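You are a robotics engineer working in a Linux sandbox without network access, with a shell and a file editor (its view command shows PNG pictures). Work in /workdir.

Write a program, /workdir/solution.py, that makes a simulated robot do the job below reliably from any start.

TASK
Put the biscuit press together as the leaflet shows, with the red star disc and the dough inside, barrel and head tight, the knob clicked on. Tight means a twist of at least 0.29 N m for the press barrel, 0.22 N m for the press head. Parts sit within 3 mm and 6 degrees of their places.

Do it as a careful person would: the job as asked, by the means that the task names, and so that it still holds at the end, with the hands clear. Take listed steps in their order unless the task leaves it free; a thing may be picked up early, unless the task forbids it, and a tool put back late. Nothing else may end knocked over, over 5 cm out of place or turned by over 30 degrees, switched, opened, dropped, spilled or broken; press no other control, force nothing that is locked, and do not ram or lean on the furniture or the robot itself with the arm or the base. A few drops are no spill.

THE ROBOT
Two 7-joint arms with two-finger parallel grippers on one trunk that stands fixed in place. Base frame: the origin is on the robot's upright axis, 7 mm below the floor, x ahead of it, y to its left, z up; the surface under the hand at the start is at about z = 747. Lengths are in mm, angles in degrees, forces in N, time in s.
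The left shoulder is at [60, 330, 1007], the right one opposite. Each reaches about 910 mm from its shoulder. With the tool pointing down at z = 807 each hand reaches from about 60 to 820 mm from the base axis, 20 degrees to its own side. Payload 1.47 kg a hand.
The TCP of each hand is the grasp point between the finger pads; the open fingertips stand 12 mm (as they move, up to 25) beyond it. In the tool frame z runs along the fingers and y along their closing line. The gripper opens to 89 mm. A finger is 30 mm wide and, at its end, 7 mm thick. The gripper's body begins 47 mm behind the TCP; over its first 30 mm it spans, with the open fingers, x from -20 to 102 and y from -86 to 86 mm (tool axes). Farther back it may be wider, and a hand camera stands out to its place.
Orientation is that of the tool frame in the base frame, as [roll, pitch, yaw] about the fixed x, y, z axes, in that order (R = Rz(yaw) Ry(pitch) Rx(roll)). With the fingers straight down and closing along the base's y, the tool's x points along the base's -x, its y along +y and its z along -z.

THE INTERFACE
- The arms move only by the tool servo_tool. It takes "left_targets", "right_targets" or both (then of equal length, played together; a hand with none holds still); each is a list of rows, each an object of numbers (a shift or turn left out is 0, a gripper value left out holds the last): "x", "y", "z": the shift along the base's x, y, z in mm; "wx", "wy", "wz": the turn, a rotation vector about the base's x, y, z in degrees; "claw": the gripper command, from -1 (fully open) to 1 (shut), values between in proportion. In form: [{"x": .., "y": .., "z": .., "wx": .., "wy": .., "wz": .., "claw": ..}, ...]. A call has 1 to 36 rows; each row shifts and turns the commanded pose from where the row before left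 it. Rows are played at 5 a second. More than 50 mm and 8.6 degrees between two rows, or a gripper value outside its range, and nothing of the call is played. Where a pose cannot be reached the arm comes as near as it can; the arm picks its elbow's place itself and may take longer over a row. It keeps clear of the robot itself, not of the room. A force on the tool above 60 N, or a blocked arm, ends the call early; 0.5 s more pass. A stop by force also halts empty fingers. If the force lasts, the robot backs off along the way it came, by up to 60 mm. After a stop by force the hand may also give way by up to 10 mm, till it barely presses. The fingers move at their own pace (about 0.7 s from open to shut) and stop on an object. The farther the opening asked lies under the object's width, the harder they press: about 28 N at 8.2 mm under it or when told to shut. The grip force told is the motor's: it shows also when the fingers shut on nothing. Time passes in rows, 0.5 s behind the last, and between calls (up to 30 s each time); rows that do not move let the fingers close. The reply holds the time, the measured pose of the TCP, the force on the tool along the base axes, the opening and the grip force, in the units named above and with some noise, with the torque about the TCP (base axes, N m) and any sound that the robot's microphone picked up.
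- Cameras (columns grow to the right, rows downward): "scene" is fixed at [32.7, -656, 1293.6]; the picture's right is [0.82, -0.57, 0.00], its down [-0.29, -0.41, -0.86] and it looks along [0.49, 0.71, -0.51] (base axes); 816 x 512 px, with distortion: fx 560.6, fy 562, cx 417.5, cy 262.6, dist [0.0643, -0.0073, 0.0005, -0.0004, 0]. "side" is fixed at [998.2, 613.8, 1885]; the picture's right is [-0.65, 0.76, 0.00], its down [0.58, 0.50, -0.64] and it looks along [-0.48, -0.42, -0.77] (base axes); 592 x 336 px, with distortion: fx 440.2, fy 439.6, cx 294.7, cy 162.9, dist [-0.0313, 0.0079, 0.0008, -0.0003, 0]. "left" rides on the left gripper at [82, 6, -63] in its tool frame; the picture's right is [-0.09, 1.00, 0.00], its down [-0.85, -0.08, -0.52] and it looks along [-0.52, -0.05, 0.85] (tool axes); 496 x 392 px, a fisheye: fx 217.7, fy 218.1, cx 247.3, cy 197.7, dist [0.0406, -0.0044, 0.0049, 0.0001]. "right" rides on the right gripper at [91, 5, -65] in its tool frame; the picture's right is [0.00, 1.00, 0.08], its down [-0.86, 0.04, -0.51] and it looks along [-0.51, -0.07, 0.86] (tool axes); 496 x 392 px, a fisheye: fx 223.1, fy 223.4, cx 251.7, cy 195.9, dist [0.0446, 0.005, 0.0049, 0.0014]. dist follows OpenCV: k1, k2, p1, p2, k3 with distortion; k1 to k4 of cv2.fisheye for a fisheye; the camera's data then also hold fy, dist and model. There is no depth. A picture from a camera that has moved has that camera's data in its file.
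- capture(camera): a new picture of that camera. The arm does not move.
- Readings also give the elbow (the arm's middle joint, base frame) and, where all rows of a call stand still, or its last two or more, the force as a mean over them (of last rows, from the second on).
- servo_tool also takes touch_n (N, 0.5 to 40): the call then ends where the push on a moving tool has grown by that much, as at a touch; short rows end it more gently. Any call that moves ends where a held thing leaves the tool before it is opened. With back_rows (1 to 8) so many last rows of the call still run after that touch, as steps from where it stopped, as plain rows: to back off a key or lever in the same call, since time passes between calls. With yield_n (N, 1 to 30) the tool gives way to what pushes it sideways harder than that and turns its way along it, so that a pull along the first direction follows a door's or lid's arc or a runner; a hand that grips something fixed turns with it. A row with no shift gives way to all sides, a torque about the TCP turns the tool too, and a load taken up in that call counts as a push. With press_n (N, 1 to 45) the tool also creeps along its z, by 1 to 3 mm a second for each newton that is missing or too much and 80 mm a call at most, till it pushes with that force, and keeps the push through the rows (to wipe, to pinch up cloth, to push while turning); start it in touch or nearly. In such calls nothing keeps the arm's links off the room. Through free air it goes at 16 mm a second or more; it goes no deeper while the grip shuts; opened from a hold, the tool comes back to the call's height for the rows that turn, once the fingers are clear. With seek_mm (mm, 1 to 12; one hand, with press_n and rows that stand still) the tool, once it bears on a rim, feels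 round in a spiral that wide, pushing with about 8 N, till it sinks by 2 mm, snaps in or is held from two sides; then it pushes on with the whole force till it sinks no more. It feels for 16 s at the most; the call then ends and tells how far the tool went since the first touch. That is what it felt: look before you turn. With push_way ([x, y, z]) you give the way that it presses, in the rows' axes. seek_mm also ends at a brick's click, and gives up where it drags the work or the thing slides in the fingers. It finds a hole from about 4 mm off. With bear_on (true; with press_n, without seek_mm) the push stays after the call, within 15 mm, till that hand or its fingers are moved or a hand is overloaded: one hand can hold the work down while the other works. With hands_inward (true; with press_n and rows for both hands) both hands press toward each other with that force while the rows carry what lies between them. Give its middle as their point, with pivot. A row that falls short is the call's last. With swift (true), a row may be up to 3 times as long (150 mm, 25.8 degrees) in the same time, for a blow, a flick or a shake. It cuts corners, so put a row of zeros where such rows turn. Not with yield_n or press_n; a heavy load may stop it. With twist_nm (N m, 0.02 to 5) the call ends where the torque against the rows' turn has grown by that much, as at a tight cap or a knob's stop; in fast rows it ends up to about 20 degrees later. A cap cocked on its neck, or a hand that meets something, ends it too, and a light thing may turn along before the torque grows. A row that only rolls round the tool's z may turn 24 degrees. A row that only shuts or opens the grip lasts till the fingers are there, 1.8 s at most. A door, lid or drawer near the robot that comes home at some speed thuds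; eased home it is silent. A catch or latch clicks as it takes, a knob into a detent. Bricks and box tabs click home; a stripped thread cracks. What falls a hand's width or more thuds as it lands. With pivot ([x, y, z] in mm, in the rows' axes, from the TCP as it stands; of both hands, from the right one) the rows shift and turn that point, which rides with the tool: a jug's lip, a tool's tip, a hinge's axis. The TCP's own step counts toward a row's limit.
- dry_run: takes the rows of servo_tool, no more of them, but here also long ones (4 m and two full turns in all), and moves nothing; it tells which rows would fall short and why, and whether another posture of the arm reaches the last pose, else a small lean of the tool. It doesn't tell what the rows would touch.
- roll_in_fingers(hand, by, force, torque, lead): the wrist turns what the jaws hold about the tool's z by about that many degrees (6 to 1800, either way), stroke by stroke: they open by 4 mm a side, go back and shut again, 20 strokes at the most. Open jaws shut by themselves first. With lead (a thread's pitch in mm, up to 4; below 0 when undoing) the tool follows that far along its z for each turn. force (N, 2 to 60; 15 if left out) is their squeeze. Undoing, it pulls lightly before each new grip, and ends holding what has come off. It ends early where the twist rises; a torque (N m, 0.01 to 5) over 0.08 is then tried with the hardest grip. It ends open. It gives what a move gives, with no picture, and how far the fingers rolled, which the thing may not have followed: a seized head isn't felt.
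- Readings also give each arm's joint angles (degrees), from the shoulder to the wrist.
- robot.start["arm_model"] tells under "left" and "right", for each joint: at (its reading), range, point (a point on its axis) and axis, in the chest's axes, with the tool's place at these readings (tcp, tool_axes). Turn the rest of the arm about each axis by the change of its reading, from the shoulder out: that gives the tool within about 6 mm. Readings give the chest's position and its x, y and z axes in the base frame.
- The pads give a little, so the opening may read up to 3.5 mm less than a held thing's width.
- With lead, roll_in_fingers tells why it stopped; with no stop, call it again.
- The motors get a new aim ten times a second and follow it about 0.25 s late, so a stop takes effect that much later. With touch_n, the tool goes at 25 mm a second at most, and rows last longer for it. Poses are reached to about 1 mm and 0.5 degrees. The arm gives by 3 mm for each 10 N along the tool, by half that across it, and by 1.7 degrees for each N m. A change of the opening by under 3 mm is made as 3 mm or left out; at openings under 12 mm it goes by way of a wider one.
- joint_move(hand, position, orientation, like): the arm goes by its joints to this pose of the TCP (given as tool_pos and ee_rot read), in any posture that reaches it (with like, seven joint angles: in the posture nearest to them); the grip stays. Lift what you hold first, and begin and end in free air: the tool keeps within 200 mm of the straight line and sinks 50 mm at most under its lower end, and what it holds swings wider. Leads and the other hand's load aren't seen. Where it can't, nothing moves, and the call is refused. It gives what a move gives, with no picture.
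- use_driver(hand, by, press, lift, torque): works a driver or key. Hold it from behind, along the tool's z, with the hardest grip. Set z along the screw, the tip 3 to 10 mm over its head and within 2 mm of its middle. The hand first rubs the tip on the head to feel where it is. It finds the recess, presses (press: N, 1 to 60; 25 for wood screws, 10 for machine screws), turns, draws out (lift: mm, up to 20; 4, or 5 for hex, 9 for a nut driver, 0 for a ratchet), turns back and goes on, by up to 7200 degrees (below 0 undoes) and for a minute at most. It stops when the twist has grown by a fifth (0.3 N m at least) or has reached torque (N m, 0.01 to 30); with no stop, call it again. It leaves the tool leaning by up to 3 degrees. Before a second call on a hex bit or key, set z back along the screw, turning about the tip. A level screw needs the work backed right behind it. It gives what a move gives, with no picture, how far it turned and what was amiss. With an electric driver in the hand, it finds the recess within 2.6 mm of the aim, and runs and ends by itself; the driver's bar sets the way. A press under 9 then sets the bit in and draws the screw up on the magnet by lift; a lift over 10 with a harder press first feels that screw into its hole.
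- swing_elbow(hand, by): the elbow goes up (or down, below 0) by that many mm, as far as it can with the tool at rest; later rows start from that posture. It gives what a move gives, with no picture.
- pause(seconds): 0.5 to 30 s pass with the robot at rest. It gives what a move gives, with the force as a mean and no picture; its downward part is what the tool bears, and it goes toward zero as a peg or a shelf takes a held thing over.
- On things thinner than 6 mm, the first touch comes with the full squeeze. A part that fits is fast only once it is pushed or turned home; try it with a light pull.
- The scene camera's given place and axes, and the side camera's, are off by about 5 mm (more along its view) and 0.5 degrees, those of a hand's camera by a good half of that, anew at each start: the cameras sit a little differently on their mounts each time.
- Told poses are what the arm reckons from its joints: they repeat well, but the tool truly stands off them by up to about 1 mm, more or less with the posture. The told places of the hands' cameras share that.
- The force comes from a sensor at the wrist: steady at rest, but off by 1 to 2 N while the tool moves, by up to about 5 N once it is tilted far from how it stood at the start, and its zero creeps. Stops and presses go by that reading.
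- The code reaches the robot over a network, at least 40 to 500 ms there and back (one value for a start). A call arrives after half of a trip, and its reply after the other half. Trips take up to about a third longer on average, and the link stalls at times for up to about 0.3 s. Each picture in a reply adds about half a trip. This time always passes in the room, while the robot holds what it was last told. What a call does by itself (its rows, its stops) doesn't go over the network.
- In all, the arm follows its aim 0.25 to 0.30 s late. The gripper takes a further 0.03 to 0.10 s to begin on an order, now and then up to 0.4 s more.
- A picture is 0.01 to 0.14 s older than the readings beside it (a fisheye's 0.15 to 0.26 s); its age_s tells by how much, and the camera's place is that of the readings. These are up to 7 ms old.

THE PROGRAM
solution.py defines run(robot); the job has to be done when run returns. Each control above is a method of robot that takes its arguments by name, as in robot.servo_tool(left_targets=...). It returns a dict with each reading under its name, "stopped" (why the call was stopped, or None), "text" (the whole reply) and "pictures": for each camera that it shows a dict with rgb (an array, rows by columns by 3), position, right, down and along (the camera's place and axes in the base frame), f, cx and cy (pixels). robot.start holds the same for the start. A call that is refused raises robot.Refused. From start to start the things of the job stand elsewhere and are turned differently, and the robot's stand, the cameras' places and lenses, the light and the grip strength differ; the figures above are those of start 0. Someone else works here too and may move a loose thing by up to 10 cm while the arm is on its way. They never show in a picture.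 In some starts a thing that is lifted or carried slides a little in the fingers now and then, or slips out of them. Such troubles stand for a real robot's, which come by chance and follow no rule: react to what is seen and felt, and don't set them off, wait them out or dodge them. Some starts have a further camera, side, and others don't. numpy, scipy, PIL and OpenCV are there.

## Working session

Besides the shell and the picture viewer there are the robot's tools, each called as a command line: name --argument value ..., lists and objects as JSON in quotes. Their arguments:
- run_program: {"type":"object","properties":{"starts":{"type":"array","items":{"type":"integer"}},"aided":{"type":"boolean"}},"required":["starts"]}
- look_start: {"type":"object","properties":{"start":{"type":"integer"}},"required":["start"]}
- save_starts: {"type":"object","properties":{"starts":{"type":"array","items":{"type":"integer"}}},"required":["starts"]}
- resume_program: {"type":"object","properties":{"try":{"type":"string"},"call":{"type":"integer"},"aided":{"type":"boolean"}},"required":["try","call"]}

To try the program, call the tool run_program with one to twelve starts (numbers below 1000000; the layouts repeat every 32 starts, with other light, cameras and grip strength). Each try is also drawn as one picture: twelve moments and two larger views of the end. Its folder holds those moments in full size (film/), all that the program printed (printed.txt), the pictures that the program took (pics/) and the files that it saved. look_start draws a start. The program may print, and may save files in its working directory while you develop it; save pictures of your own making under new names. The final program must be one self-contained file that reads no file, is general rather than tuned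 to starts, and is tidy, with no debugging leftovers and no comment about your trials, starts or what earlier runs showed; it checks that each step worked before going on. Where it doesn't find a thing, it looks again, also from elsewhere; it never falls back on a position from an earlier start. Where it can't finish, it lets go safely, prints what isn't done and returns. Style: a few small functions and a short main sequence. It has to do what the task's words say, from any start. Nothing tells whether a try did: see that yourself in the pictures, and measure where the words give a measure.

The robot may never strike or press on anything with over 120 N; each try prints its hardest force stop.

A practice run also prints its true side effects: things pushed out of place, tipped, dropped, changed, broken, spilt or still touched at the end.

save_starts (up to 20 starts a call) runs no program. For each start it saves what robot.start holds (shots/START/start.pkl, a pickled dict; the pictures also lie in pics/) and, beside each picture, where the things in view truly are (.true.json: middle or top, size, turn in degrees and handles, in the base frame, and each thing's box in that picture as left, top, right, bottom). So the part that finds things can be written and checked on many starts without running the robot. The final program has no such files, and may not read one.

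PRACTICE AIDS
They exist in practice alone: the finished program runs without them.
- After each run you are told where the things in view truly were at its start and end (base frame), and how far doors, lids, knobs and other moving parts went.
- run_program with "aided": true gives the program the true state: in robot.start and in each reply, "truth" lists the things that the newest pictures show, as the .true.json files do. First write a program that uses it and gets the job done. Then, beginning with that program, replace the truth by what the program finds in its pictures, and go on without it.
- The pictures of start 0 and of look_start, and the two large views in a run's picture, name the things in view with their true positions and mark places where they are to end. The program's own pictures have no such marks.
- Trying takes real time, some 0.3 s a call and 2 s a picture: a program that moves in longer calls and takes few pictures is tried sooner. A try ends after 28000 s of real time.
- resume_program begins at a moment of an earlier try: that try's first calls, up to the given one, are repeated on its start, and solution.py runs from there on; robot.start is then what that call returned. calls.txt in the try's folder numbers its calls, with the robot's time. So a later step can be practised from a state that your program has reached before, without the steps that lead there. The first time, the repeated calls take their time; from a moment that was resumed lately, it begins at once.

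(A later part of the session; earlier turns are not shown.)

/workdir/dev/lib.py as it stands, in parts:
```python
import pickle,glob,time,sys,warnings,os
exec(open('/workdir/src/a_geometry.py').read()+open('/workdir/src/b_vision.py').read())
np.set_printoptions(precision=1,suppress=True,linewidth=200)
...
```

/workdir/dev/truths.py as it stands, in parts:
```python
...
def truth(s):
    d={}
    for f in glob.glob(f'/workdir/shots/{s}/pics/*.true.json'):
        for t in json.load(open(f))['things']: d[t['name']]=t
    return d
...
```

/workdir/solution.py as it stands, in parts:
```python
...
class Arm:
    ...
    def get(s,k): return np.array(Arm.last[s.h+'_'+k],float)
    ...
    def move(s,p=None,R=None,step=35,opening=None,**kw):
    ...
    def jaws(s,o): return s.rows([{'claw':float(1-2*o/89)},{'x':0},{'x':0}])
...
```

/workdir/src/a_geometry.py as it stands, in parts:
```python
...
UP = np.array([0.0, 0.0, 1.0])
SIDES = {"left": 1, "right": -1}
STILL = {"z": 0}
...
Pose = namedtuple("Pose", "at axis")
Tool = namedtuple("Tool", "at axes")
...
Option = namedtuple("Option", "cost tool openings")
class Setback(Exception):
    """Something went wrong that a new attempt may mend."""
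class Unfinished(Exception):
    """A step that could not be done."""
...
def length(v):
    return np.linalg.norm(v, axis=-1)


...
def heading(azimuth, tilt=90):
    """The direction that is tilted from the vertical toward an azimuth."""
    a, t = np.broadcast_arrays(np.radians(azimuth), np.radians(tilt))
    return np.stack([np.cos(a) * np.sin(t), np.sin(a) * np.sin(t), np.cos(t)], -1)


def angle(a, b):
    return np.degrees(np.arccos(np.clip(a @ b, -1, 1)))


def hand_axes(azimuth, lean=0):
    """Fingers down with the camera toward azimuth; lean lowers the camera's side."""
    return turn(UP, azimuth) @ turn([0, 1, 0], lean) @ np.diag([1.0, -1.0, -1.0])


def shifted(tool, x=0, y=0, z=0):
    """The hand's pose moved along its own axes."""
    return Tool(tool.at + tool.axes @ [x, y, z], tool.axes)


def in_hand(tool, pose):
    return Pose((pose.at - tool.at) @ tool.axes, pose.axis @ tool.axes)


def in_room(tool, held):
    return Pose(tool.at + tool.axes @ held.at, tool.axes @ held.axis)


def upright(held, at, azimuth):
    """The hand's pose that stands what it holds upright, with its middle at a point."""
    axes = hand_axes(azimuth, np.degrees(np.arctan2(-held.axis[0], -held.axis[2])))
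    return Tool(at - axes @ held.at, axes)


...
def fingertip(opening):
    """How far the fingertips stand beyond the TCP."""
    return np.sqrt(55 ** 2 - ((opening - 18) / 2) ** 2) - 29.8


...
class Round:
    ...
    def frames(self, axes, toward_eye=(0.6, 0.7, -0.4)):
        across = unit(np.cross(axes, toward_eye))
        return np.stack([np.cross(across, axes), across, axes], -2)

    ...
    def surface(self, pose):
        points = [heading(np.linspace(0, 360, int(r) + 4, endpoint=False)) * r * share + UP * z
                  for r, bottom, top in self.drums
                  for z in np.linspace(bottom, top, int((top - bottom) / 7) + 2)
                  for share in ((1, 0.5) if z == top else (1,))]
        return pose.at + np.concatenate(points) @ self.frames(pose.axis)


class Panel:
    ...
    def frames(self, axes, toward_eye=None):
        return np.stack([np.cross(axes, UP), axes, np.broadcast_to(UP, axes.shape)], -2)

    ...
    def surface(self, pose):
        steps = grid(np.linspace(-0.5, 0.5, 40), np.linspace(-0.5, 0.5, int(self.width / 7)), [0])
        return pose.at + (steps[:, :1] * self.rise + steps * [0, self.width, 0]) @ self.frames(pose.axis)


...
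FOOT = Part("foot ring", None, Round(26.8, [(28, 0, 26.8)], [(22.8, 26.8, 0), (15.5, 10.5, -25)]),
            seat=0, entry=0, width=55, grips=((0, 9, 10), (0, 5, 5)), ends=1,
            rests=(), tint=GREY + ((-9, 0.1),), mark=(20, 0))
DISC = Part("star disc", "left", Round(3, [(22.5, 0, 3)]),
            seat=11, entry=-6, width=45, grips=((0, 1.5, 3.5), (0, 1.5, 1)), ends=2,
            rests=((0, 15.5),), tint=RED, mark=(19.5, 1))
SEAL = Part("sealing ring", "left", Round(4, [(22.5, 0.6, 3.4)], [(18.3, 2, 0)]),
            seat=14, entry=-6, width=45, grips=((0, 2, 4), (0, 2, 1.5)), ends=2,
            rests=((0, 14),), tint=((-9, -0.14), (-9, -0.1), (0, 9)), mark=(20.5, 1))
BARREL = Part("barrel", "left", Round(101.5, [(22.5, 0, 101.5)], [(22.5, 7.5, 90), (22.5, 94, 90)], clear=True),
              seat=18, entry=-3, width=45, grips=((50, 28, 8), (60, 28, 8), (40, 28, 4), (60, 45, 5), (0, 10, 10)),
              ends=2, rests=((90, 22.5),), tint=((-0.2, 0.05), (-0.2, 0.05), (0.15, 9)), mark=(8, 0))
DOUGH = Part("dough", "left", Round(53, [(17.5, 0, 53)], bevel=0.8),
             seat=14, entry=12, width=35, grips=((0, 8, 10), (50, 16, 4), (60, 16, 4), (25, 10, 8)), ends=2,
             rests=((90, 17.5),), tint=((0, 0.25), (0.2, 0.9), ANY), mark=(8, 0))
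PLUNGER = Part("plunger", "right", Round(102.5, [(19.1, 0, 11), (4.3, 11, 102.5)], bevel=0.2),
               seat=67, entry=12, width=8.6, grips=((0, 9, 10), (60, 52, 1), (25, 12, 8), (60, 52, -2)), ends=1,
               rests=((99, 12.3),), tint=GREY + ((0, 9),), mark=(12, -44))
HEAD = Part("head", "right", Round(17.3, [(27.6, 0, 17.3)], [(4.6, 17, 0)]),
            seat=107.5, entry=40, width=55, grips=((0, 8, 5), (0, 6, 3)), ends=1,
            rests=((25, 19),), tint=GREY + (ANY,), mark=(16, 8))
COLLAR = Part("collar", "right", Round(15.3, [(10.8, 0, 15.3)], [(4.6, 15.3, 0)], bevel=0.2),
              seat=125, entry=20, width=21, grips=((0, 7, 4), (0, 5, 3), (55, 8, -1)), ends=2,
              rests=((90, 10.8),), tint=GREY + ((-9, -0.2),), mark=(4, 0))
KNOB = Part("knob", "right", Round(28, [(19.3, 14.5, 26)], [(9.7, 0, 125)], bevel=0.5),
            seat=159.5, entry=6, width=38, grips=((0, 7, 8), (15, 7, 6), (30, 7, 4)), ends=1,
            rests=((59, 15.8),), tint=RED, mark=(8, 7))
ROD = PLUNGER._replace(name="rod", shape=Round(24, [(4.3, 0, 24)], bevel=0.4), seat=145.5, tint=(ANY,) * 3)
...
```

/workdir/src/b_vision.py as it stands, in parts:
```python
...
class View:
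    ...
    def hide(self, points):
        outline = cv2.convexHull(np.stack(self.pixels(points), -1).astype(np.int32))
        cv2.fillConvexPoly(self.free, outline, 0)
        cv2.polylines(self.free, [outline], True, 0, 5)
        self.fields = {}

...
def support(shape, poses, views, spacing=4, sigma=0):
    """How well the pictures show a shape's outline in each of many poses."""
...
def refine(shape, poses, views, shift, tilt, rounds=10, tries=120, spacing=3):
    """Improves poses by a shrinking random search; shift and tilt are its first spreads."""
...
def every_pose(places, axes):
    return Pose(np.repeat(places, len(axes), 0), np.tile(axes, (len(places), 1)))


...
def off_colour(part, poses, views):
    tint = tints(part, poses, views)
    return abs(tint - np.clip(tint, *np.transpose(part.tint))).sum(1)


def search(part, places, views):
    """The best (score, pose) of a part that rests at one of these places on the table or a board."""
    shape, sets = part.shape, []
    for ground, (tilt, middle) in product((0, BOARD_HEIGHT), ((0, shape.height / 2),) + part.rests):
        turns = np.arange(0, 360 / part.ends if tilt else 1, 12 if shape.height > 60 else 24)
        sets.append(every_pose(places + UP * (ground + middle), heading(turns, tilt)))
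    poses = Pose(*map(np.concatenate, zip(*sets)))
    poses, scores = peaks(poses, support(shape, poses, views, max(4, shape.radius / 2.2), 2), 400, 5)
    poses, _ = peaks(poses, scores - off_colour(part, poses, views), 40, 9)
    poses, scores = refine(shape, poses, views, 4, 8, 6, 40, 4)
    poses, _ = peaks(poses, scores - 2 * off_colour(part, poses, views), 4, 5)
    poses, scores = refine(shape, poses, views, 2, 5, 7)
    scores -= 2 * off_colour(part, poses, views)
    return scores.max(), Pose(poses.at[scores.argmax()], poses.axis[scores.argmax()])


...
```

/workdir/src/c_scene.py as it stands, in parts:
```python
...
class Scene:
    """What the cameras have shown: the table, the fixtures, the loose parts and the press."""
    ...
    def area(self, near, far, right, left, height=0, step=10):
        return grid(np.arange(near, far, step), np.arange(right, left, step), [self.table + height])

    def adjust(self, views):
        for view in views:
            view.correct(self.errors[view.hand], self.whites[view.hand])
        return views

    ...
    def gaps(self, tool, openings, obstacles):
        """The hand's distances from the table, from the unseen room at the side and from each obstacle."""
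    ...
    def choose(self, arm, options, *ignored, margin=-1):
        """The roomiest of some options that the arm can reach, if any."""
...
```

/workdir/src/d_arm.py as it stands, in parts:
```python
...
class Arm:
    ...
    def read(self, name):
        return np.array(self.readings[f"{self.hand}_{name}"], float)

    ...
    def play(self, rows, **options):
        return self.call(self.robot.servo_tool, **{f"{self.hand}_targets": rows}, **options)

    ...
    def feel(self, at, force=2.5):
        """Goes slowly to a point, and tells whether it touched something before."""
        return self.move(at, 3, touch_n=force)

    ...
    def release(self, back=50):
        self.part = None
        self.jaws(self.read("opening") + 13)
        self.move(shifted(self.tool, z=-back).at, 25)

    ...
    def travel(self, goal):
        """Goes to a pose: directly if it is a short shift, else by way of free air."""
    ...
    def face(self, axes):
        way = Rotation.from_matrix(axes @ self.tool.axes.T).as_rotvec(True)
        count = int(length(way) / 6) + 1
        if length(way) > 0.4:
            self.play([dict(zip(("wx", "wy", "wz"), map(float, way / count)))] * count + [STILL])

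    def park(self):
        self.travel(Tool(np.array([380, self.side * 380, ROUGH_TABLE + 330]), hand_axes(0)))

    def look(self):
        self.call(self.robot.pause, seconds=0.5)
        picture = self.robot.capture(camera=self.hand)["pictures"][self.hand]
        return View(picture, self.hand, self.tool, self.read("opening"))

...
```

```bash
cd /workdir && python3 - <<'E'
s=open('src/b_vision.py').read()
s=s.replace('''def search(part, places, views):''','''def confirm(part, guess, views, spread=2.5):
    """The part's exact pose near a guess, or None if the pictures do not show it there."""
    fits = [refine(part.shape, every_pose(guess.at[None], [guess.axis] * 3), views, spread, 2 * spread)]
    if abs(guess.axis[2]) > 0.8:
        poses, scores = refine(part.shape, every_pose(guess.at[None], [UP] * 3), views, spread, 0)
        fits.append((poses, scores * 1.06))
    poses, scores = max(fits, key=lambda fit: fit[1].max())
    scores = scores - 2 * off_colour(part, poses, views)
    best = scores.argmax()
    return Pose(poses.at[best], poses.axis[best]) if scores[best] > SEEN else None


def search(part, places, views):''')
open('src/b_vision.py','w').write(s)
s=open('src/a_geometry.py').read()
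s=s.rstrip('\n')+'''
SEEN = 0.5

# The left hand's poses for a survey: x, y, height, the camera's azimuth and a lean about y.
SURVEY = ((450, 370, 240, 90, 0), (500, 130, 240, 90, 0), (540, 280, 240, 0, 0), (500, 130, 240, -90, 0),
          (450, 420, 240, -90, 0), (640, 380, 320, -90, -25), (600, 130, 320, -60, -30), (620, 280, 320, 90, -15))


'''
open('src/a_geometry.py','w').write(s)
E
cat > src/e_steps.py <<'E'
# ----------------------------------------------------------------- looking

def look_around(scene, arm, tool):
    """Two pictures from either side of a pose, each from as low as the room allows."""
    views, obstacles = [], scene.obstacles()
    for side in (-55, 55):
        goal = shifted(tool, x=-30, y=side)
        while scene.gaps(goal, [89], obstacles).min() < 15 and goal.at[2] < scene.table + 330:
            goal = Tool(goal.at + [-5, -5 * np.sign(goal.at[1]), 15], goal.axes)
        arm.travel(goal)
        views.append(arm.look())
        if arm.part:
            views[-1].hide(arm.part.shape.surface(in_room(arm.tool, arm.held)))
    return scene.adjust(views)


def look_down(scene, arm, pose, azimuth=None):
    arm.jaws(89)
    axes = hand_axes(arm.side * 70 if azimuth is None else azimuth)
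    return look_around(scene, arm, Tool(pose.at + UP * 110, axes))


def find_again(scene, arm, part, views):
    """Searches for a part that is not where it was: in these pictures, then from elsewhere."""
    if scene.search(part, views) < SEEN + 0.1:
        arm.park()
        scene.search(part, views + scene.adjust(arm.survey()))


def find_seated(scene, arm, part, views):
    """The exact pose of a part of the press; a press that has been moved is searched for."""
    pose = confirm(part, scene.seat(part), views)
    if pose is None:
        find_again(scene, arm, FOOT, views)
        scene.press = np.r_[scene.loose.pop(FOOT).at[:2], scene.table]
        raise Setback(f"the {part.name} was not where it had been")
    return pose


def is_seated(scene, arm, part):
    """Looks whether a part sits in its place, and keeps the scene up to date."""
    seat = scene.seat(part)
    pose = confirm(part, seat, look_down(scene, arm, Pose(seat.at + UP * part.shape.height / 2, UP)))
    if pose is None or length(pose.at - seat.at) > 7 or angle(pose.axis, UP) > 10:
        scene.loose[part] = pose or scene.loose[part]
        return False
    del scene.loose[part]
    scene.built.append(part)
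    if part in (FOOT, BARREL):
        scene.press[:2] = pose.at[:2]
    return True


# ----------------------------------------------------------- moving parts

def grasps(scene, arm, part):
    pose, width = scene.loose[part], part.width * scene.scale
    for axis, (rank, (lean, under, beyond)), roll, room in product(
            (pose.axis, -pose.axis)[:part.ends], enumerate(part.grips), range(0, 360, 15), (16, 7)):
        axes = part.shape.frames(axis, UP + [1e-3, 0, 0]).T @ hand_axes(roll, lean)
        tool = shifted(Tool(pose.at + axis * (part.shape.height / 2 - under), axes), z=beyond - fingertip(width))
        cost = 2 * rank + (room < 10) + 20 * abs(axes[2, 1]) - 0.3 * axes[:, 0] @ heading(arm.side * 45)
        if axes[2, 2] < -0.55:
            yield Option(cost, tool, (width + room, width))


def plan_grasp(scene, arm, part):
    grasp = scene.choose(arm, grasps(scene, arm, part), part, margin=-2)
    if grasp is None:
        find_again(scene, arm, part, look_down(scene, arm, scene.loose[part]))
        raise Setback("there was no room to take it")
    return grasp


def pick(scene, arm, part):
    arm.jaws(89)
    views = look_around(scene, arm, shifted(plan_grasp(scene, arm, part).tool, z=-100))
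    pose = confirm(part, scene.loose[part], views)
    if pose:
        scene.loose[part] = pose
        _, tool, (opening, width) = plan_grasp(scene, arm, part)
        arm.travel(shifted(tool, z=-100))
        arm.jaws(opening)
        arm.move(shifted(tool, z=-45).at)
        views = scene.adjust([arm.look()])
        pose = confirm(part, pose, views, 1)
    if pose is None or length(pose.at - scene.loose[part].at) > 5:
        find_again(scene, arm, part, look_down(scene, arm, scene.loose[part]))
        raise Setback("it was not where it had been")
    blocked = arm.feel(tool.at, 4) and length(arm.tool.at - tool.at) > 4
    arm.held, arm.taken_at = in_hand(arm.tool, scene.loose[part]), arm.tool
    if blocked or not arm.grip(width, soft=part in (DOUGH, SEAL)):
        arm.jaws(opening)
        arm.move(shifted(tool, z=-60).at)
        scene.fixtures.append(np.array([shifted(tool, 0, y * opening, fingertip(width) - 1).at for y in (-0.5, 0.5)]))
        raise Setback("the fingers did not get round it")
    arm.part = part
    arm.move(shifted(tool, z=-15).at + UP * 60, 15)


def check_hold(scene, arm):
    """Looks at the held part, and notes if it has slid."""
    expected = in_room(arm.tool, arm.held)
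    pose = confirm(arm.part, expected, scene.adjust([arm.look()]))
    if pose is None and arm.read("opening") < arm.part.width - 8:
        arm.part = None
        raise Setback("it was no longer in the fingers")
    if pose and (length(pose.at - expected.at) > 3 or angle(pose.axis, expected.axis) > 4):
        arm.held = in_hand(arm.tool, pose)
    arm.held.at[1] = 0


def insert(scene, arm, target):
    """Lowers the held part into or over a part of the press, feeling round where it catches."""
    part, half = arm.part, UP * arm.part.shape.height / 2
    mouth, opening = scene.seat(target).at + UP * target.shape.height / 2, arm.read("opening") + 13
    option = scene.choose(arm, (Option(abs(azimuth - arm.side * 75) / 90, upright(arm.held, mouth + half, azimuth), [opening])
                                for azimuth in arm.side * np.arange(-105, 255, 15)), part, *scene.built)
    if option is None:
        raise Unfinished("there is no room for the hand over the press")
    azimuth = np.degrees(np.arctan2(option.tool.axes[1, 0], option.tool.axes[0, 0]))
    pose = find_seated(scene, arm, target, look_around(scene, arm, upright(arm.held, mouth + half + UP * 70, azimuth)))
    mouth = pose.at + pose.axis * target.shape.height / 2
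    arm.travel(upright(arm.held, mouth + half + UP * 25, azimuth))
    check_hold(scene, arm)
    for offset in PROBES:
        over = upright(arm.held, mouth + half + offset, azimuth)
        arm.travel(Tool(over.at + UP * 6, over.axes))
        arm.feel(over.at + UP * (scene.seat(part).at - half - mouth - 4))
        if over.at[2] - arm.tool.at[2] > part.entry:
            scene.loose[part] = scene.seat(part)
            return arm.release()
    raise Setback("it did not go in")


def set_down(scene, arm, target=None):
    """Stands the held part on the table, where the press is to be built."""
    goal = upright(arm.held, scene.seat(arm.part).at, arm.side * 75)
    arm.travel(shifted(goal, z=-20))
    arm.feel(goal.at - UP * 8)
    scene.loose[arm.part] = scene.seat(arm.part)
    arm.release()


def persist(name, attempt, tries=6):
    """Repeats an attempt till it tells of success."""
    for _ in range(tries):
        try:
            if attempt():
                return
        except Setback as setback:
            print(f"{name}: {setback}; trying again")
    raise Unfinished(f"{name} failed {tries} times")


def fit(scene, arms, part, target=None):
    """Fetches a part and puts it in its place."""
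    arm = arms[part.hand or ("left" if scene.loose[part].at[1] > 0 else "right")]

    def attempt():
        if not arm.part:
            pick(scene, arm, part)
        (insert if target else set_down)(scene, arm, target)
        return is_seated(scene, arm, part)

    persist(f"fitting the {part.name}", attempt)


# ---------------------------------------------------------------- screwing

def holds(arm, site):
    """Ways for the left hand to steady the foot ring, with its camera just over the table."""
    for rank, azimuth in enumerate((110, 120, 170, 185)):
        tool = Tool(site + heading(azimuth) * 11 + UP * 38, hand_axes(azimuth, 45))
        yield Option(rank / 2, tool, [72])


def choose_site(scene, arms):
    """Leaves the foot ring where it is if both hands can work there, else moves it."""
    foot, middle = scene.loose[FOOT].at, (scene.boards[0].at + scene.boards[1].at) / 2

    def stretch(site):
        return max(length((site - arm.shoulder)[:2]) for arm in arms.values())

    def is_workable(site):
        room = min(length((points - site)[:, :2]).min() for points in scene.obstacles(FOOT))
        return room > 62 and scene.choose(arms["left"], holds(arms["left"], site), FOOT, BARREL, margin=5)

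    here = np.r_[foot[:2], scene.table]
    if stretch(here) < 590 and is_workable(here):
        scene.press = here
        if is_seated(scene, arms["left"], FOOT):
            return
    sites = scene.area(middle[0] - 60, middle[0] + 120, middle[1] - 160, middle[1] + 160, step=20)
    scene.press = next(filter(is_workable, sorted(sites[sites[:, 0] > 420], key=stretch)), None)
    if scene.press is None:
        raise Unfinished("there is no free place to build the press")
    fit(scene, arms, FOOT)
    arms["right"].park()


def steady(scene, arm):
    """Takes hold of the foot ring from the side."""
    hold = scene.choose(arm, holds(arm, scene.press), *scene.built)
    if hold is None:
        raise Unfinished("there is no room to steady the foot ring")
    arm.jaws(72)
    foot = find_seated(scene, arm, FOOT, look_around(scene, arm, shifted(hold.tool, z=-130)))
    tool = Tool(hold.tool.at + (foot.at - scene.press) * [1, 1, 0], hold.tool.axes)
    scene.press[:2] = foot.at[:2]
    arm.move(shifted(tool, z=-130).at)
    arm.move(shifted(tool, z=-60).at)
    if arm.feel(tool.at, 5) or not arm.grip(FOOT.width * scene.scale):
        arm.jaws(72)
        arm.move(shifted(tool, z=-130).at)
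        raise Setback("the fingers did not get round the foot ring")
    return np.degrees(np.arctan2(tool.axes[1, 0], tool.axes[0, 0])) % 360


def run_down(arm, width):
    """Turns a part by quarter turns till the twist rises."""
    for _ in range(20):
        if not arm.grip(width):
            return False
        snug = arm.play([{"wz": -15, "z": -0.125}] * 6, twist_nm=0.15)
        arm.jaws(width + 11)
        if snug:
            return True
        arm.play([{"wz": 22.5}] * 4)
    return False


def tighten(arm, width, torque):
    """Turns a snug part on in small steps, and tells the twist that it took."""
    arm.play([STILL] * 3)
    zero, twist = arm.read("moment")[2], 0
    arm.grip(width)
    for _ in range(30):
        arm.play([{"wz": -2}, STILL, STILL])
        twist = arm.read("moment")[2] - zero
        if twist > torque:
            break
    return twist


def screw(scene, arms, part, torque):
    """Screws a part tight with the right hand while the left one steadies the press."""
    left, right = arms["left"], arms["right"]
    width = part.width * scene.scale

    def attempt():
        right.park()
        away = steady(scene, left) - 180
        try:
            top = Pose(scene.seat(part).at + UP * part.shape.height / 2, UP)
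            pose = find_seated(scene, right, part, look_down(scene, right, top, away + 45))
            grip = Tool(pose.at + UP * (part.shape.height / 2 - 14 + fingertip(width)), hand_axes(away + 45))
            right.travel(shifted(grip, z=-30))
            right.jaws(width + 11)
            right.feel(grip.at, 5)
            twist = 0
            if run_down(right, width):
                right.face(grip.axes)
                twist = tighten(right, width, 1.5 * torque)
            right.release()
        finally:
            right.park()
            left.release(130)
            left.park()
        print(f"the {part.name} took a twist of {twist:.2f} N m")
        return twist > 1.15 * torque

    persist(f"tightening the {part.name}", attempt, 3)


# ---------------------------------------------------------------- the knob

def take_top(scene, arm, part, depth):
    """Grips the top of a part of the press from above."""
    pose = find_seated(scene, arm, part, look_down(scene, arm, scene.seat(part), 0))
    width = part.width * scene.scale
    grip = Tool(pose.at + UP * (part.shape.height / 2 - depth + fingertip(width)), hand_axes(0))
    arm.travel(shifted(grip, z=-30))
    arm.jaws(width + 14)
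    if arm.feel(grip.at, 4) or not arm.grip(width):
        arm.release()
        raise Setback(f"the fingers did not get round the {part.name}")
    return pose


def hold_rod(scene, arms):
    """Lifts the plunger off the dough and hands its rod to the left hand, which will back it."""
    left, right = arms["left"], arms["right"]
    rod = take_top(scene, right, ROD, 14)
    right.move(right.tool.at + UP * 38, 10)
    hold = scene.choose(left, (Option(rank, Tool(rod.at + UP * 4 + heading(azimuth) * 10, hand_axes(azimuth, 80)), [30])
                               for rank, azimuth in enumerate((100, 115, 85, 170))), *scene.built)
    if hold is None:
        raise Unfinished("there is no room to hold the rod")
    left.travel(shifted(hold.tool, z=-110))
    left.jaws(30)
    left.move(shifted(hold.tool, z=-35).at)
    if left.feel(hold.tool.at, 5) or not left.grip(ROD.width * scene.scale):
        raise Unfinished("the left hand did not get hold of the rod")
    right.release()
    scene.raised = 38
    return True


def click(scene, arm):
    """Pushes on the knob in short, ever firmer strokes till it is heard to snap on."""
    top = scene.seat(KNOB).at + UP * (KNOB.shape.height / 2 + fingertip(0))
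    arm.travel(Tool(top + UP * 20, arm.tool.axes))
    arm.jaws(0)
    for run_up, depth in ((50, 12), (50, 18), (50, 24), (50, 30), (150, 10), (150, 15), (150, 20), (150, 25)):
        arm.feel(arm.tool.at - UP * 40)
        arm.play([{"z": (run_up - depth) / 4}] * 4 + [STILL, {"z": -run_up}, STILL], swift=run_up > 50)
        snapped = "snap" in str(arm.readings.get("heard"))
        arm.move(top + UP * 40)
        arm.move(top + UP * 10)
        if snapped:
            return


def lower_plunger(scene, arms):
    """Tries the knob with a light pull, then lets the plunger down on the dough by it."""
    left, right = arms["left"], arms["right"]
    take_top(scene, right, KNOB, 14)
    start = right.tool.at
    if not right.feel(start + UP * 8, 3):
        raise Unfinished("the knob did not click on")
    left.release(110)
    left.park()
    right.feel(start - UP * (scene.raised + 10), 2)
    right.release()
    scene.raised = 0
    return True


def fit_knob(scene, arms):
    persist("holding the rod", lambda: hold_rod(scene, arms), 3)
    fit(scene, arms, KNOB, ROD)
    click(scene, arms["right"])
    persist("lowering the plunger", lambda: lower_plunger(scene, arms), 3)


# ------------------------------------------------------------------- the job

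def survey(arms):
    views = []
    arms["right"].park()
    for arm in arms.values():
        views += arm.survey()
        arm.park()
    return Scene(views)


def run(robot):
    readings = dict(robot.start)
    arms = {hand: Arm(robot, hand, readings) for hand in SIDES}
    scene = survey(arms)
    choose_site(scene, arms)
    fit(scene, arms, DISC, FOOT)
    fit(scene, arms, SEAL, FOOT)
    fit(scene, arms, BARREL, FOOT)
    screw(scene, arms, BARREL, 0.29)
    fit(scene, arms, DOUGH, BARREL)
    arms["left"].park()
    fit(scene, arms, PLUNGER, BARREL)
    fit(scene, arms, HEAD, ROD)
    screw(scene, arms, HEAD, 0.22)
    fit(scene, arms, COLLAR, ROD)
    fit_knob(scene, arms)
    arms["right"].park()
E
python3 - <<'E'
s=open('/workdir/src/a_geometry.py').read()
s=s.replace('''SEEN = 0.5
''','''SEEN = 0.5
PROBES = np.r_[[UP * 0], heading(np.arange(0, 360, 60)) * 1.5, heading(np.arange(30, 390, 45)) * 3]
''')
open('/workdir/src/a_geometry.py','w').write(s)
E
cat > dev/wrap.py <<'E'

# ---- dev wrapper
import builtins,pickle,traceback,time,sys
np.set_printoptions(precision=1,suppress=True,linewidth=250)
class D: t=0; truth={}; n=0; rec=[]; scene=None; last={}; scores=[]
def log(*a):
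    with open('log.txt','a') as f: builtins.print('%4d %3.0f'%(D.n,D.t),*a,file=f)
def print(*a):
    log('PRINT',*a); builtins.print(*a)
TN={'foot ring':'press foot ring','barrel':'press barrel','dough':'dough log','head':'press head','collar':'stop collar','knob':'plunger knob','rod':'plunger'}
def true(part):
    t=D.truth.get(TN.get(part.name,part.name))
    if t: return np.array(t['centre'])+UP*(39.2*(D.scene.scale if D.scene else 1))*(part is ROD),t['tilt']
    return np.full(3,np.nan),-1
class Spy:
    def __init__(s,r): s._r=r; s.start=r.start; s.Refused=r.Refused
    def __getattr__(s,k):
        def f(**a):
            try: r=getattr(s._r,k)(**a)
            except s.Refused as e: D.n+=1; log('REFUSED',k,str(e)[:200],a if k=='joint_move' else ''); raise
            D.n+=1; D.t=r.get('time_s',D.t); D.truth.update({t['name']:t for t in r.get('truth') or []})
            if k!='capture':
                D.last=r
                ex={k:v for k,v in r.items() if not k.startswith(('left_','right_','chest','stopped')) and k not in('text','truth','pictures','time_s') and 'joints allow' not in k}
                h=a.get('hand') or ('left' if 'left_targets' in a else 'right')
                if ex or r['stopped']: log('    ',k[:5],h,r[h+'_tool_pos'],'F',r[h+'_ft_force'],'Mz',r[h+'_moment'][2],(r['stopped'] or '')[:60],str(ex or '')[:200])
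            return r
        return f
def spy(name,after,owner=None):
    orig=getattr(owner,name) if owner else globals()[name]
    def f(*a,**k):
        r=orig(*a,**k); after(r,*a,**k); return r
    setattr(owner,name,f) if owner else globals().__setitem__(name,f)
def pack(v): return dict(picture={k:(np.asarray(x,np.uint8) if k=='rgb' else x) for k,x in v.picture.items()},hand=v.hand,tool=tuple(v.tool),eye=v.eye,axes=v.axes,white=v.white,free=np.packbits(v.free>0))
def _confirm(r,part,guess,views,*a,**k):
    T,tilt=true(part); who=sys._getframe(2).f_code.co_name
    if who=='find_seated': who=sys._getframe(3).f_code.co_name
    p=r or guess; P=Pose(p.at[None],p.axis[None])
    log('  see' if r else '  UNSEEN',who,part.name,'s %.2f'%support(part.shape,P,views,2)[0],'oc %.2f'%off_colour(part,P,views)[0],'d',p.at-guess.at,'err',p.at-T,'tilt %.0f/%d'%(angle(p.axis,UP),tilt))
    D.rec.append(dict(n=D.n,who=who,part=part.name,guess=tuple(guess),views=[pack(v) for v in views],true=T,tilt=tilt,scale=D.scene.scale,table=D.scene.table,result=r and tuple(r)))
spy('confirm',_confirm)
def _scene(r,s,views):
    D.scene=s; log('scene table %.1f scale %.2f'%(s.table,s.scale),s.errors,'true table',(D.truth.get('disc stand') or {}).get('foot_top_z'))
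    D.rec.append(dict(who='survey',views=[pack(v) for v in views],truth=dict(D.truth)))
    for p,q in s.loose.items(): log('   ',p.name,q.at,q.at-true(p)[0],'tilt %.0f/%d'%(angle(q.axis,UP),true(p)[1]))
spy('__init__',_scene,Scene)
def _search(r,s,part,views):
    if D.scene:
        log('  SEARCH',part.name,len(views),'%.2f'%r,s.loose[part].at,s.loose[part].at-true(part)[0],'tilt %.0f/%d'%(angle(s.loose[part].axis,UP),true(part)[1]))
        D.rec.append(dict(n=D.n,who='search',part=part.name,views=[pack(v) for v in views],true=true(part)[0],tilt=true(part)[1],scale=s.scale,table=s.table))
spy('search',_search,Scene)
def _choose(r,s,arm,options,*ig,**k):
    if r: log('  choose',sys._getframe(2).f_code.co_name,'cost %.1f'%r.cost,r.tool.at,'x',r.tool.axes[:,0],'z',r.tool.axes[:,2],np.array(r.openings),'gaps',np.sort(s.gaps(r.tool,r.openings,s.obstacles(*ig)))[:3])
spy('choose',_choose,Scene)
spy('grip',lambda r,s,w,**k:(r and sys._getframe(2).f_code.co_name=='run_down') or log('  grip',r,'%.1f'%w,s.read('opening'),s.read('gripper_force')),Arm)
def _feel(r,s,at,*a,**k):
    log('  feel',r,'short',s.tool.at-at,*(('held err',in_room(s.tool,s.held).at-true(s.part)[0],true(s.part)[1]) if s.part else ()))
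spy('feel',_feel,Arm)
_run=run
def run(robot):
    t=time.time()
    try: _run(Spy(robot))
    except Exception: log(traceback.format_exc()); builtins.print('CRASH',traceback.format_exc()[-300:])
    log('END real %.0f'%(time.time()-t)); pickle.dump(D.rec,open('rec.pkl','wb'))
E
cat > dev/mk.sh <<'E'
cd /workdir; cat src/*.py dev/wrap.py > solution.py; python3 -m pyflakes solution.py 2>/dev/null | head; python3 -c "import solution"; wc -l src/*.py | tail -1
E
sh dev/mk.sh
```

```text
 1081 total
```

run_program --starts '[12,32]' --aided true

```text
start 12: the program ran to its end; ended at 352 s after 214 calls; force stops 0; side effects: none; picture: runs/025_start12/film.png
truly, at the start (base frame, mm): press foot ring middle [507.0, -23.0, 750.0], turned 30.0 degrees; star disc middle [381.0, 294.0, 767.0], turned -107.0 degrees; sealing ring middle [472.0, 253.0, 765.0], turned 129.0 degrees; dough log middle [584.0, 435.0, 763.0], turned 63.0 degrees; plunger middle [395.0, -222.0, 802.0], turned 28.0 degrees; stop collar middle [334.0, -210.0, 759.0], turned 89.0 degrees; press barrel middle [592.0, 322.0, 774.0], turned -97.0 degrees; press head middle [468.0, -416.0, 745.0], turned 63.0 degrees; plunger knob middle [345.0, -410.0, 750.0], turned -37.0 degrees; diamond disc middle [390.0, 237.0, 767.0], turned -83.0 degrees; disc stand middle [471.0, 307.0, 751.0], turned -83.0 degrees; flower disc middle [375.0, 355.0, 767.0], turned -83.0 degrees; plunger stand middle [432.0, -288.0, 749.0], turned -91.0 degrees; biscuit press leaflet middle [765.0, -132.0, 869.0], turned -82.0 degrees
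truly, at the end (base frame, mm): press foot ring middle [533.0, -20.0, 750.0], turned 42.0 degrees; star disc middle [533.0, -19.0, 749.0], turned -111.0 degrees; sealing ring middle [472.0, 253.0, 765.0], turned 129.0 degrees; dough log middle [584.0, 435.0, 763.0], turned 63.0 degrees; plunger middle [395.0, -222.0, 802.0], turned 28.0 degrees; stop collar middle [334.0, -210.0, 759.0], turned 89.0 degrees; press barrel middle [592.0, 322.0, 774.0], turned -97.0 degrees; press head middle [468.0, -416.0, 745.0], turned 63.0 degrees; plunger knob middle [345.0, -410.0, 750.0], turned -37.0 degrees; biscuit press leaflet middle [765.0, -132.0, 869.0], turned -82.0 degrees; plunger stand middle [432.0, -288.0, 749.0], turned -91.0 degrees; diamond disc middle [390.0, 237.0, 767.0], turned -83.0 degrees; disc stand middle [471.0, 307.0, 751.0], turned -83.0 degrees; flower disc middle [375.0, 355.0, 767.0], turned -83.0 degrees
fitting the star disc: the fingers did not get round it; trying again
fitting the star disc: the fingers did not get round it; trying again
fitting the star disc: the fingers did not get round it; trying again
fitting the star disc: the fingers did not get round it; trying again
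fitting the star disc: the fingers did not get round it; trying again
CRASH ^^^^^^
  File "solution.py", line 873, in fit
    persist(f"fitting the {part.name}", attempt)
    ~~~~~~~^^^^^^^^^^^^^^^^^^^^^^^^^^^^^^^^^^^^^
  File "solution.py", line 860, in persist
    raise Unfinished(f"{name} failed {tries} times")
<run_path>.Unfinished: fitting the star disc failed 6 times

start 32: the program ran to its end; ended at 258 s after 180 calls; force stops 0; side effects: none; picture: runs/025_start32/film.png
truly, at the start (base frame, mm): press foot ring middle [552.0, 162.0, 760.0], turned 147.0 degrees; star disc middle [404.0, 450.0, 777.0], turned 91.0 degrees; sealing ring middle [473.0, 385.0, 776.0], turned 90.0 degrees; dough log middle [297.0, 336.0, 764.0], turned 128.0 degrees; plunger middle [422.0, -217.0, 813.0], turned 36.0 degrees; stop collar middle [537.0, -320.0, 770.0], turned -61.0 degrees; press barrel middle [585.0, 225.0, 769.0], turned -77.0 degrees; press head middle [454.0, -103.0, 755.0], turned -13.0 degrees; plunger knob middle [362.0, -323.0, 761.0], turned 165.0 degrees; diamond disc middle [391.0, 392.0, 777.0], turned -105.0 degrees; disc stand middle [492.0, 427.0, 761.0], turned -105.0 degrees; flower disc middle [423.0, 508.0, 777.0], turned -105.0 degrees; plunger stand middle [436.0, -228.0, 759.0], turned -106.0 degrees; biscuit press leaflet middle [753.0, -5.0, 879.0], turned -91.0 degrees
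truly, at the end (base frame, mm): press foot ring middle [425.0, 0.0, 760.0], turned 132.0 degrees; star disc middle [425.0, -1.0, 760.0], turned 109.0 degrees; sealing ring middle [473.0, 385.0, 776.0], turned 90.0 degrees; dough log middle [297.0, 336.0, 764.0], turned 128.0 degrees; plunger middle [422.0, -217.0, 813.0], turned 36.0 degrees; stop collar middle [537.0, -320.0, 770.0], turned -61.0 degrees; press barrel middle [585.0, 225.0, 769.0], turned -77.0 degrees; press head middle [454.0, -103.0, 755.0], turned -13.0 degrees; plunger knob middle [362.0, -323.0, 761.0], turned 165.0 degrees; plunger stand middle [436.0, -228.0, 759.0], turned -106.0 degrees; biscuit press leaflet middle [753.0, -5.0, 879.0], turned -91.0 degrees
fitting the star disc: there was no room to take it; trying again
fitting the star disc: there was no room to take it; trying again
fitting the star disc: there was no room to take it; trying again
fitting the star disc: there was no room to take it; trying again
fitting the star disc: there was no room to take it; trying again
CRASH ^^^^^^
  File "solution.py", line 873, in fit
    persist(f"fitting the {part.name}", attempt)
    ~~~~~~~^^^^^^^^^^^^^^^^^^^^^^^^^^^^^^^^^^^^^
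  File "solution.py", line 860, in persist
    raise Unfinished(f"{name} failed {tries} times")
<run_path>.Unfinished: fitting the star disc failed 6 times
```

```bash
cd /workdir && head -42 runs/025_start12/log.txt | cut -c1-260; echo; sed -n 11,40p runs/025_start32/log.txt | cut -c1-260; tail -1 runs/025_start32/log.txt; wc -l src/*
```

```text
  57  87 scene table 735.9 scale 0.98 {'left': array([ 1.7,  0.2, -3.2,  0. ,  0.1, -0. ]), 'right': array([ 2.3,  0.5, -1.2, -0.3, -0. , -0.4])} true table [737.0, 765.0]
  57  87     star disc [380.9 292.4 765.5] [-0.1 -1.6 -1.5] tilt 4/0
  57  87     knob [ 344.6 -410.9  747.1] [-0.4 -0.9 -2.9] tilt 5/0
  57  87     sealing ring [472.6 251.3 764.3] [ 0.6 -1.7 -0.7] tilt 2/0
  57  87     dough [584.5 433.7 760.9] [ 0.5 -1.3 -2.1] tilt 3/0
  57  87     foot ring [507.6 -23.4 748.7] [ 0.6 -0.4 -1.3] tilt 1/0
  57  87     head [ 285.8 -214.   758.5] [-182.2  202.    13.5] tilt 53/0
  57  87     collar [ 334.1 -210.4  757.9] [ 0.1 -0.4 -1.1] tilt 2/0
  57  87     plunger [ 395.2 -222.   801.9] [ 0.2 -0.  -0.1] tilt 0/0
  57  87     barrel [592.2 322.  772.1] [ 0.2  0.  -1.9] tilt 89/90
  57  87   choose is_workable cost 0.9 [503.8 -13.  773.9] x [-0.2  0.7 -0.7] z [ 0.2 -0.7 -0.7] [72] gaps [11.1 30.  30. ]
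  67 130   see is_seated foot ring s 0.76 oc 0.00 d [-0.7 -0.1  0.3] err [-0.1 -0.4 -0.7] tilt 0/0
  68 132   choose plan_grasp cost 0.7 [379.8 291.5 785.6] x [0.4 0.9 0.1] z [ 0.1  0.  -1. ] [60.1 44.1] gaps [ 8.8  8.9 13.8]
  77 145   see pick star disc s 0.95 oc 0.00 d [ 0.1 -0.2  0.5] err [-0.  -1.8 -1. ] tilt 0/0
  77 145   choose plan_grasp cost -0.2 [381.  292.2 786.1] x [0. 1. 0.] z [ 0.  0. -1.] [60.1 44.1] gaps [11.6 18.2 20.3]
  85 156   see pick star disc s 0.85 oc 0.00 d [ 0.2 -0.9 -0.9] err [ 0.2 -2.7 -1.9] tilt 0/0
  86 160   feel False short [0.  0.2 0.2]
  87 162   grip True 44.1 43.7 28.1
  88 164   choose insert cost 0.0 [506.9 -23.2 783.9] x [0.3 1.  0. ] z [ 0.  0. -1.] [56.7] gaps [26.3 30.  30. ]
  97 175   see insert foot ring s 0.88 oc 0.00 d [ 0.1 -0.1  0.6] err [-0.  -0.5 -0.3] tilt 0/0
 101 180   see check_hold star disc s 0.77 oc 0.00 d [ 0.2 -0.  -0.4] err [-0.1 -1.7 -1.2] tilt 0/0
 103 183      servo left [506.4, -22.9, 787.3] F [-0.7, -0.3, 0.4] Mz -0.01 stopped in row 3 (left hand): the force on the tool changed  
 103 183   feel True short [-0.6  0.4 22.9] held err [-0.7 -1.1 -1. ] 0
 114 196   see is_seated star disc s 1.11 oc 0.00 d [-0.1 -0.1 13.1] err [-0.3 -1.5 12.2] tilt 0/0
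 115 198   choose plan_grasp cost 11.6 [506.7 -23.5 783.8] x [0.7 0.7 0. ] z [ 0.  0. -1.] [60.1 44.1] gaps [-2.  24.3 30. ]
 124 209   see pick star disc s 1.07 oc 0.00 d [0.2 0.3 0.9] err [-0.  -1.3 13.1] tilt 0/0
 124 209   choose plan_grasp cost 8.7 [507.  -23.3 784.7] x [0.7 0.7 0. ] z [ 0.  0. -1.] [60.1 44.1] gaps [-1.1 25.1 30. ]
 129 215   see pick star disc s 1.02 oc 0.00 d [0.6 0.4 1.5] err [ 0.6 -0.8 14.5] tilt 0/0
 130 220   feel False short [-0.2  0.1  0.5]
 131 222   grip False 44.1 0.0 22.8
 133 225 PRINT fitting the star disc: the fingers did not get round it; trying again
 134 227   choose plan_grasp cost 8.9 [507.  -23.3 784.7] x [-0.3  1.   0. ] z [ 0.  0. -1.] [60.1 44.1] gaps [-1.1 11.  25.1]
 143 238   see pick star disc s 1.06 oc 0.00 d [ 7.3 -7.7 -0.2] err [ 1.2  0.  12.9] tilt 0/0
 143 238   choose plan_grasp cost 7.2 [514.2 -31.  782. ] x [1. 0. 0.] z [ 0.  0. -1.] [60.1 44.1] gaps [-1.2  8.5 22.5]
 151 251   see pick star disc s 0.92 oc 0.00 d [-0.7 -0.5 -0.9] err [ 0.6 -0.5 12. ] tilt 0/0
 152 256   feel False short [-0.4 -0.2  0.2]
 153 257   grip False 44.1 53.8 27.9
 155 260 PRINT fitting the star disc: the fingers did not get round it; trying again
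 156 262   choose plan_grasp cost 7.6 [514.2 -31.  782. ] x [0.3 1.  0. ] z [ 0.  0. -1.] [60.1 44.1] gaps [-1.2  5.1 14.3]
 165 274   see pick star disc s 1.11 oc 0.00 d [-0.2 -0.7 -0.5] err [ 1.1 -0.7 12.4] tilt 0/0
 165 274   choose plan_grasp cost 8.3 [514.1 -31.7 781.5] x [0.3 1.  0. ] z [ 0.  0. -1.] [51.1 44.1] gaps [-1.1  5.1 14.3]
 170 281   see pick star disc s 1.02 oc 0.00 d [0.3 1.5 2.6] err [ 1.3  0.8 15. ] tilt 0/0

  57  77   choose is_workable cost 0.9 [420.7  10.9 785.3] x [-0.2  0.7 -0.7] z [ 0.2 -0.7 -0.7] [72] gaps [11.1 30.  30. ]
  58 108   choose plan_grasp cost 0.3 [552.8 162.  776.6] x [0.2 1.  0. ] z [ 0.  0. -1.] [70.5 54.5] gaps [ 6.8 11.6 30. ]
  67 118   see pick foot ring s 0.72 oc 0.00 d [-0.  -0.3  0.8] err [ 0.9 -0.2  1.1] tilt 0/0
  67 118   choose plan_grasp cost -0.0 [552.9 161.8 777.4] x [0. 1. 0.] z [ 0.  0. -1.] [70.5 54.5] gaps [ 8.  15.5 30. ]
  73 125   see pick foot ring s 0.61 oc 0.00 d [0.2 1.5 1.6] err [1.2 1.3 2.6] tilt 0/0
  74 129   feel False short [0.3 0.1 0.4]
  75 131   grip True 54.5 54.8 27.9
  81 143      servo left [424.8, -0.0, 778.2] F [0.3, -0.5, 0.1] Mz 0.02 stopped in row 9 (left hand): the force on the tool changed  
  81 143   feel True short [ 0.1 -0.6  8.9] held err [-0.4  0.1  1.5] 0
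  92 154   see is_seated foot ring s 0.73 oc 0.00 d [ 0.7 -1.   0.3] err [ 0.2 -0.4  0.9] tilt 0/0
  94 157   choose plan_grasp cost 1.3 [403.5 450.2 798.1] x [-0.1  1.  -0. ] z [ 0.1 -0.  -1. ] [60.5 44.5] gaps [ 9.4 11.  15.8]
 103 168   see pick star disc s 1.01 oc 0.00 d [ 0.  -0.6 -1. ] err [ 0.9 -0.9  0.2] tilt 0/0
 103 168   choose plan_grasp cost -0.2 [404.9 449.1 797.2] x [0.5 0.9 0. ] z [ 0.  0. -1.] [60.5 44.5] gaps [11.4 14.5 18.4]
 111 177   see pick star disc s 0.93 oc 0.00 d [-1.  -0.8 -0.8] err [-0.1 -1.7 -0.6] tilt 0/0
 112 182   feel False short [ 0.3 -0.4  0.4]
 113 183   grip True 44.5 44.0 27.4
 114 185   choose insert cost 0.0 [425.7  -0.8 795.7] x [ 0.3  1.  -0. ] z [-0. -0. -1.] [57.] gaps [26.8 30.  30. ]
 123 196   see insert foot ring s 0.69 oc 0.00 d [ 0.3 -0.   0.2] err [ 0.5 -0.5  0.7] tilt 0/0
 127 201   see check_hold star disc s 0.89 oc 0.00 d [ 1.  -2.3 -0.7] err [ 0.2 -2.1 -1.1] tilt 0/0
 129 204      servo left [426.1, -0.8, 797.0] F [-0.2, 0.2, 0.2] Mz 0.01 stopped in row 4 (left hand): the force on the tool changed  
 129 204   feel True short [ 0.6 -0.2 20.9] held err [ 0.2  0.4 -0.4] 0
 140 216   see is_seated star disc s 1.00 oc 0.00 d [ 0.  -0.1 13.2] err [ 0.2  0.5 12.8] tilt 0/0
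 148 224   SEARCH star disc 2 1.06 [425.3  -0.3 772.7] [ 0.3  0.7 12.7] tilt 4/0
 148 224 PRINT fitting the star disc: there was no room to take it; trying again
 156 232   SEARCH star disc 2 1.01 [425.   -0.6 771.8] [ 0.   0.4 11.8] tilt 4/0
 156 232 PRINT fitting the star disc: there was no room to take it; trying again
 164 241   SEARCH star disc 2 1.06 [425.4  -0.5 772.3] [ 0.4  0.5 12.3] tilt 3/0
 164 241 PRINT fitting the star disc: there was no room to take it; trying again
 172 249   SEARCH star disc 2 1.05 [425.2  -0.4 772.4] [ 0.2  0.6 12.4] tilt 4/0
 172 249 PRINT fitting the star disc: there was no room to take it; trying again
 180 258 END real 243
  229 src/a_geometry.py
  248 src/b_vision.py
   86 src/c_scene.py
  144 src/d_arm.py
  374 src/e_steps.py
 1081 total
```

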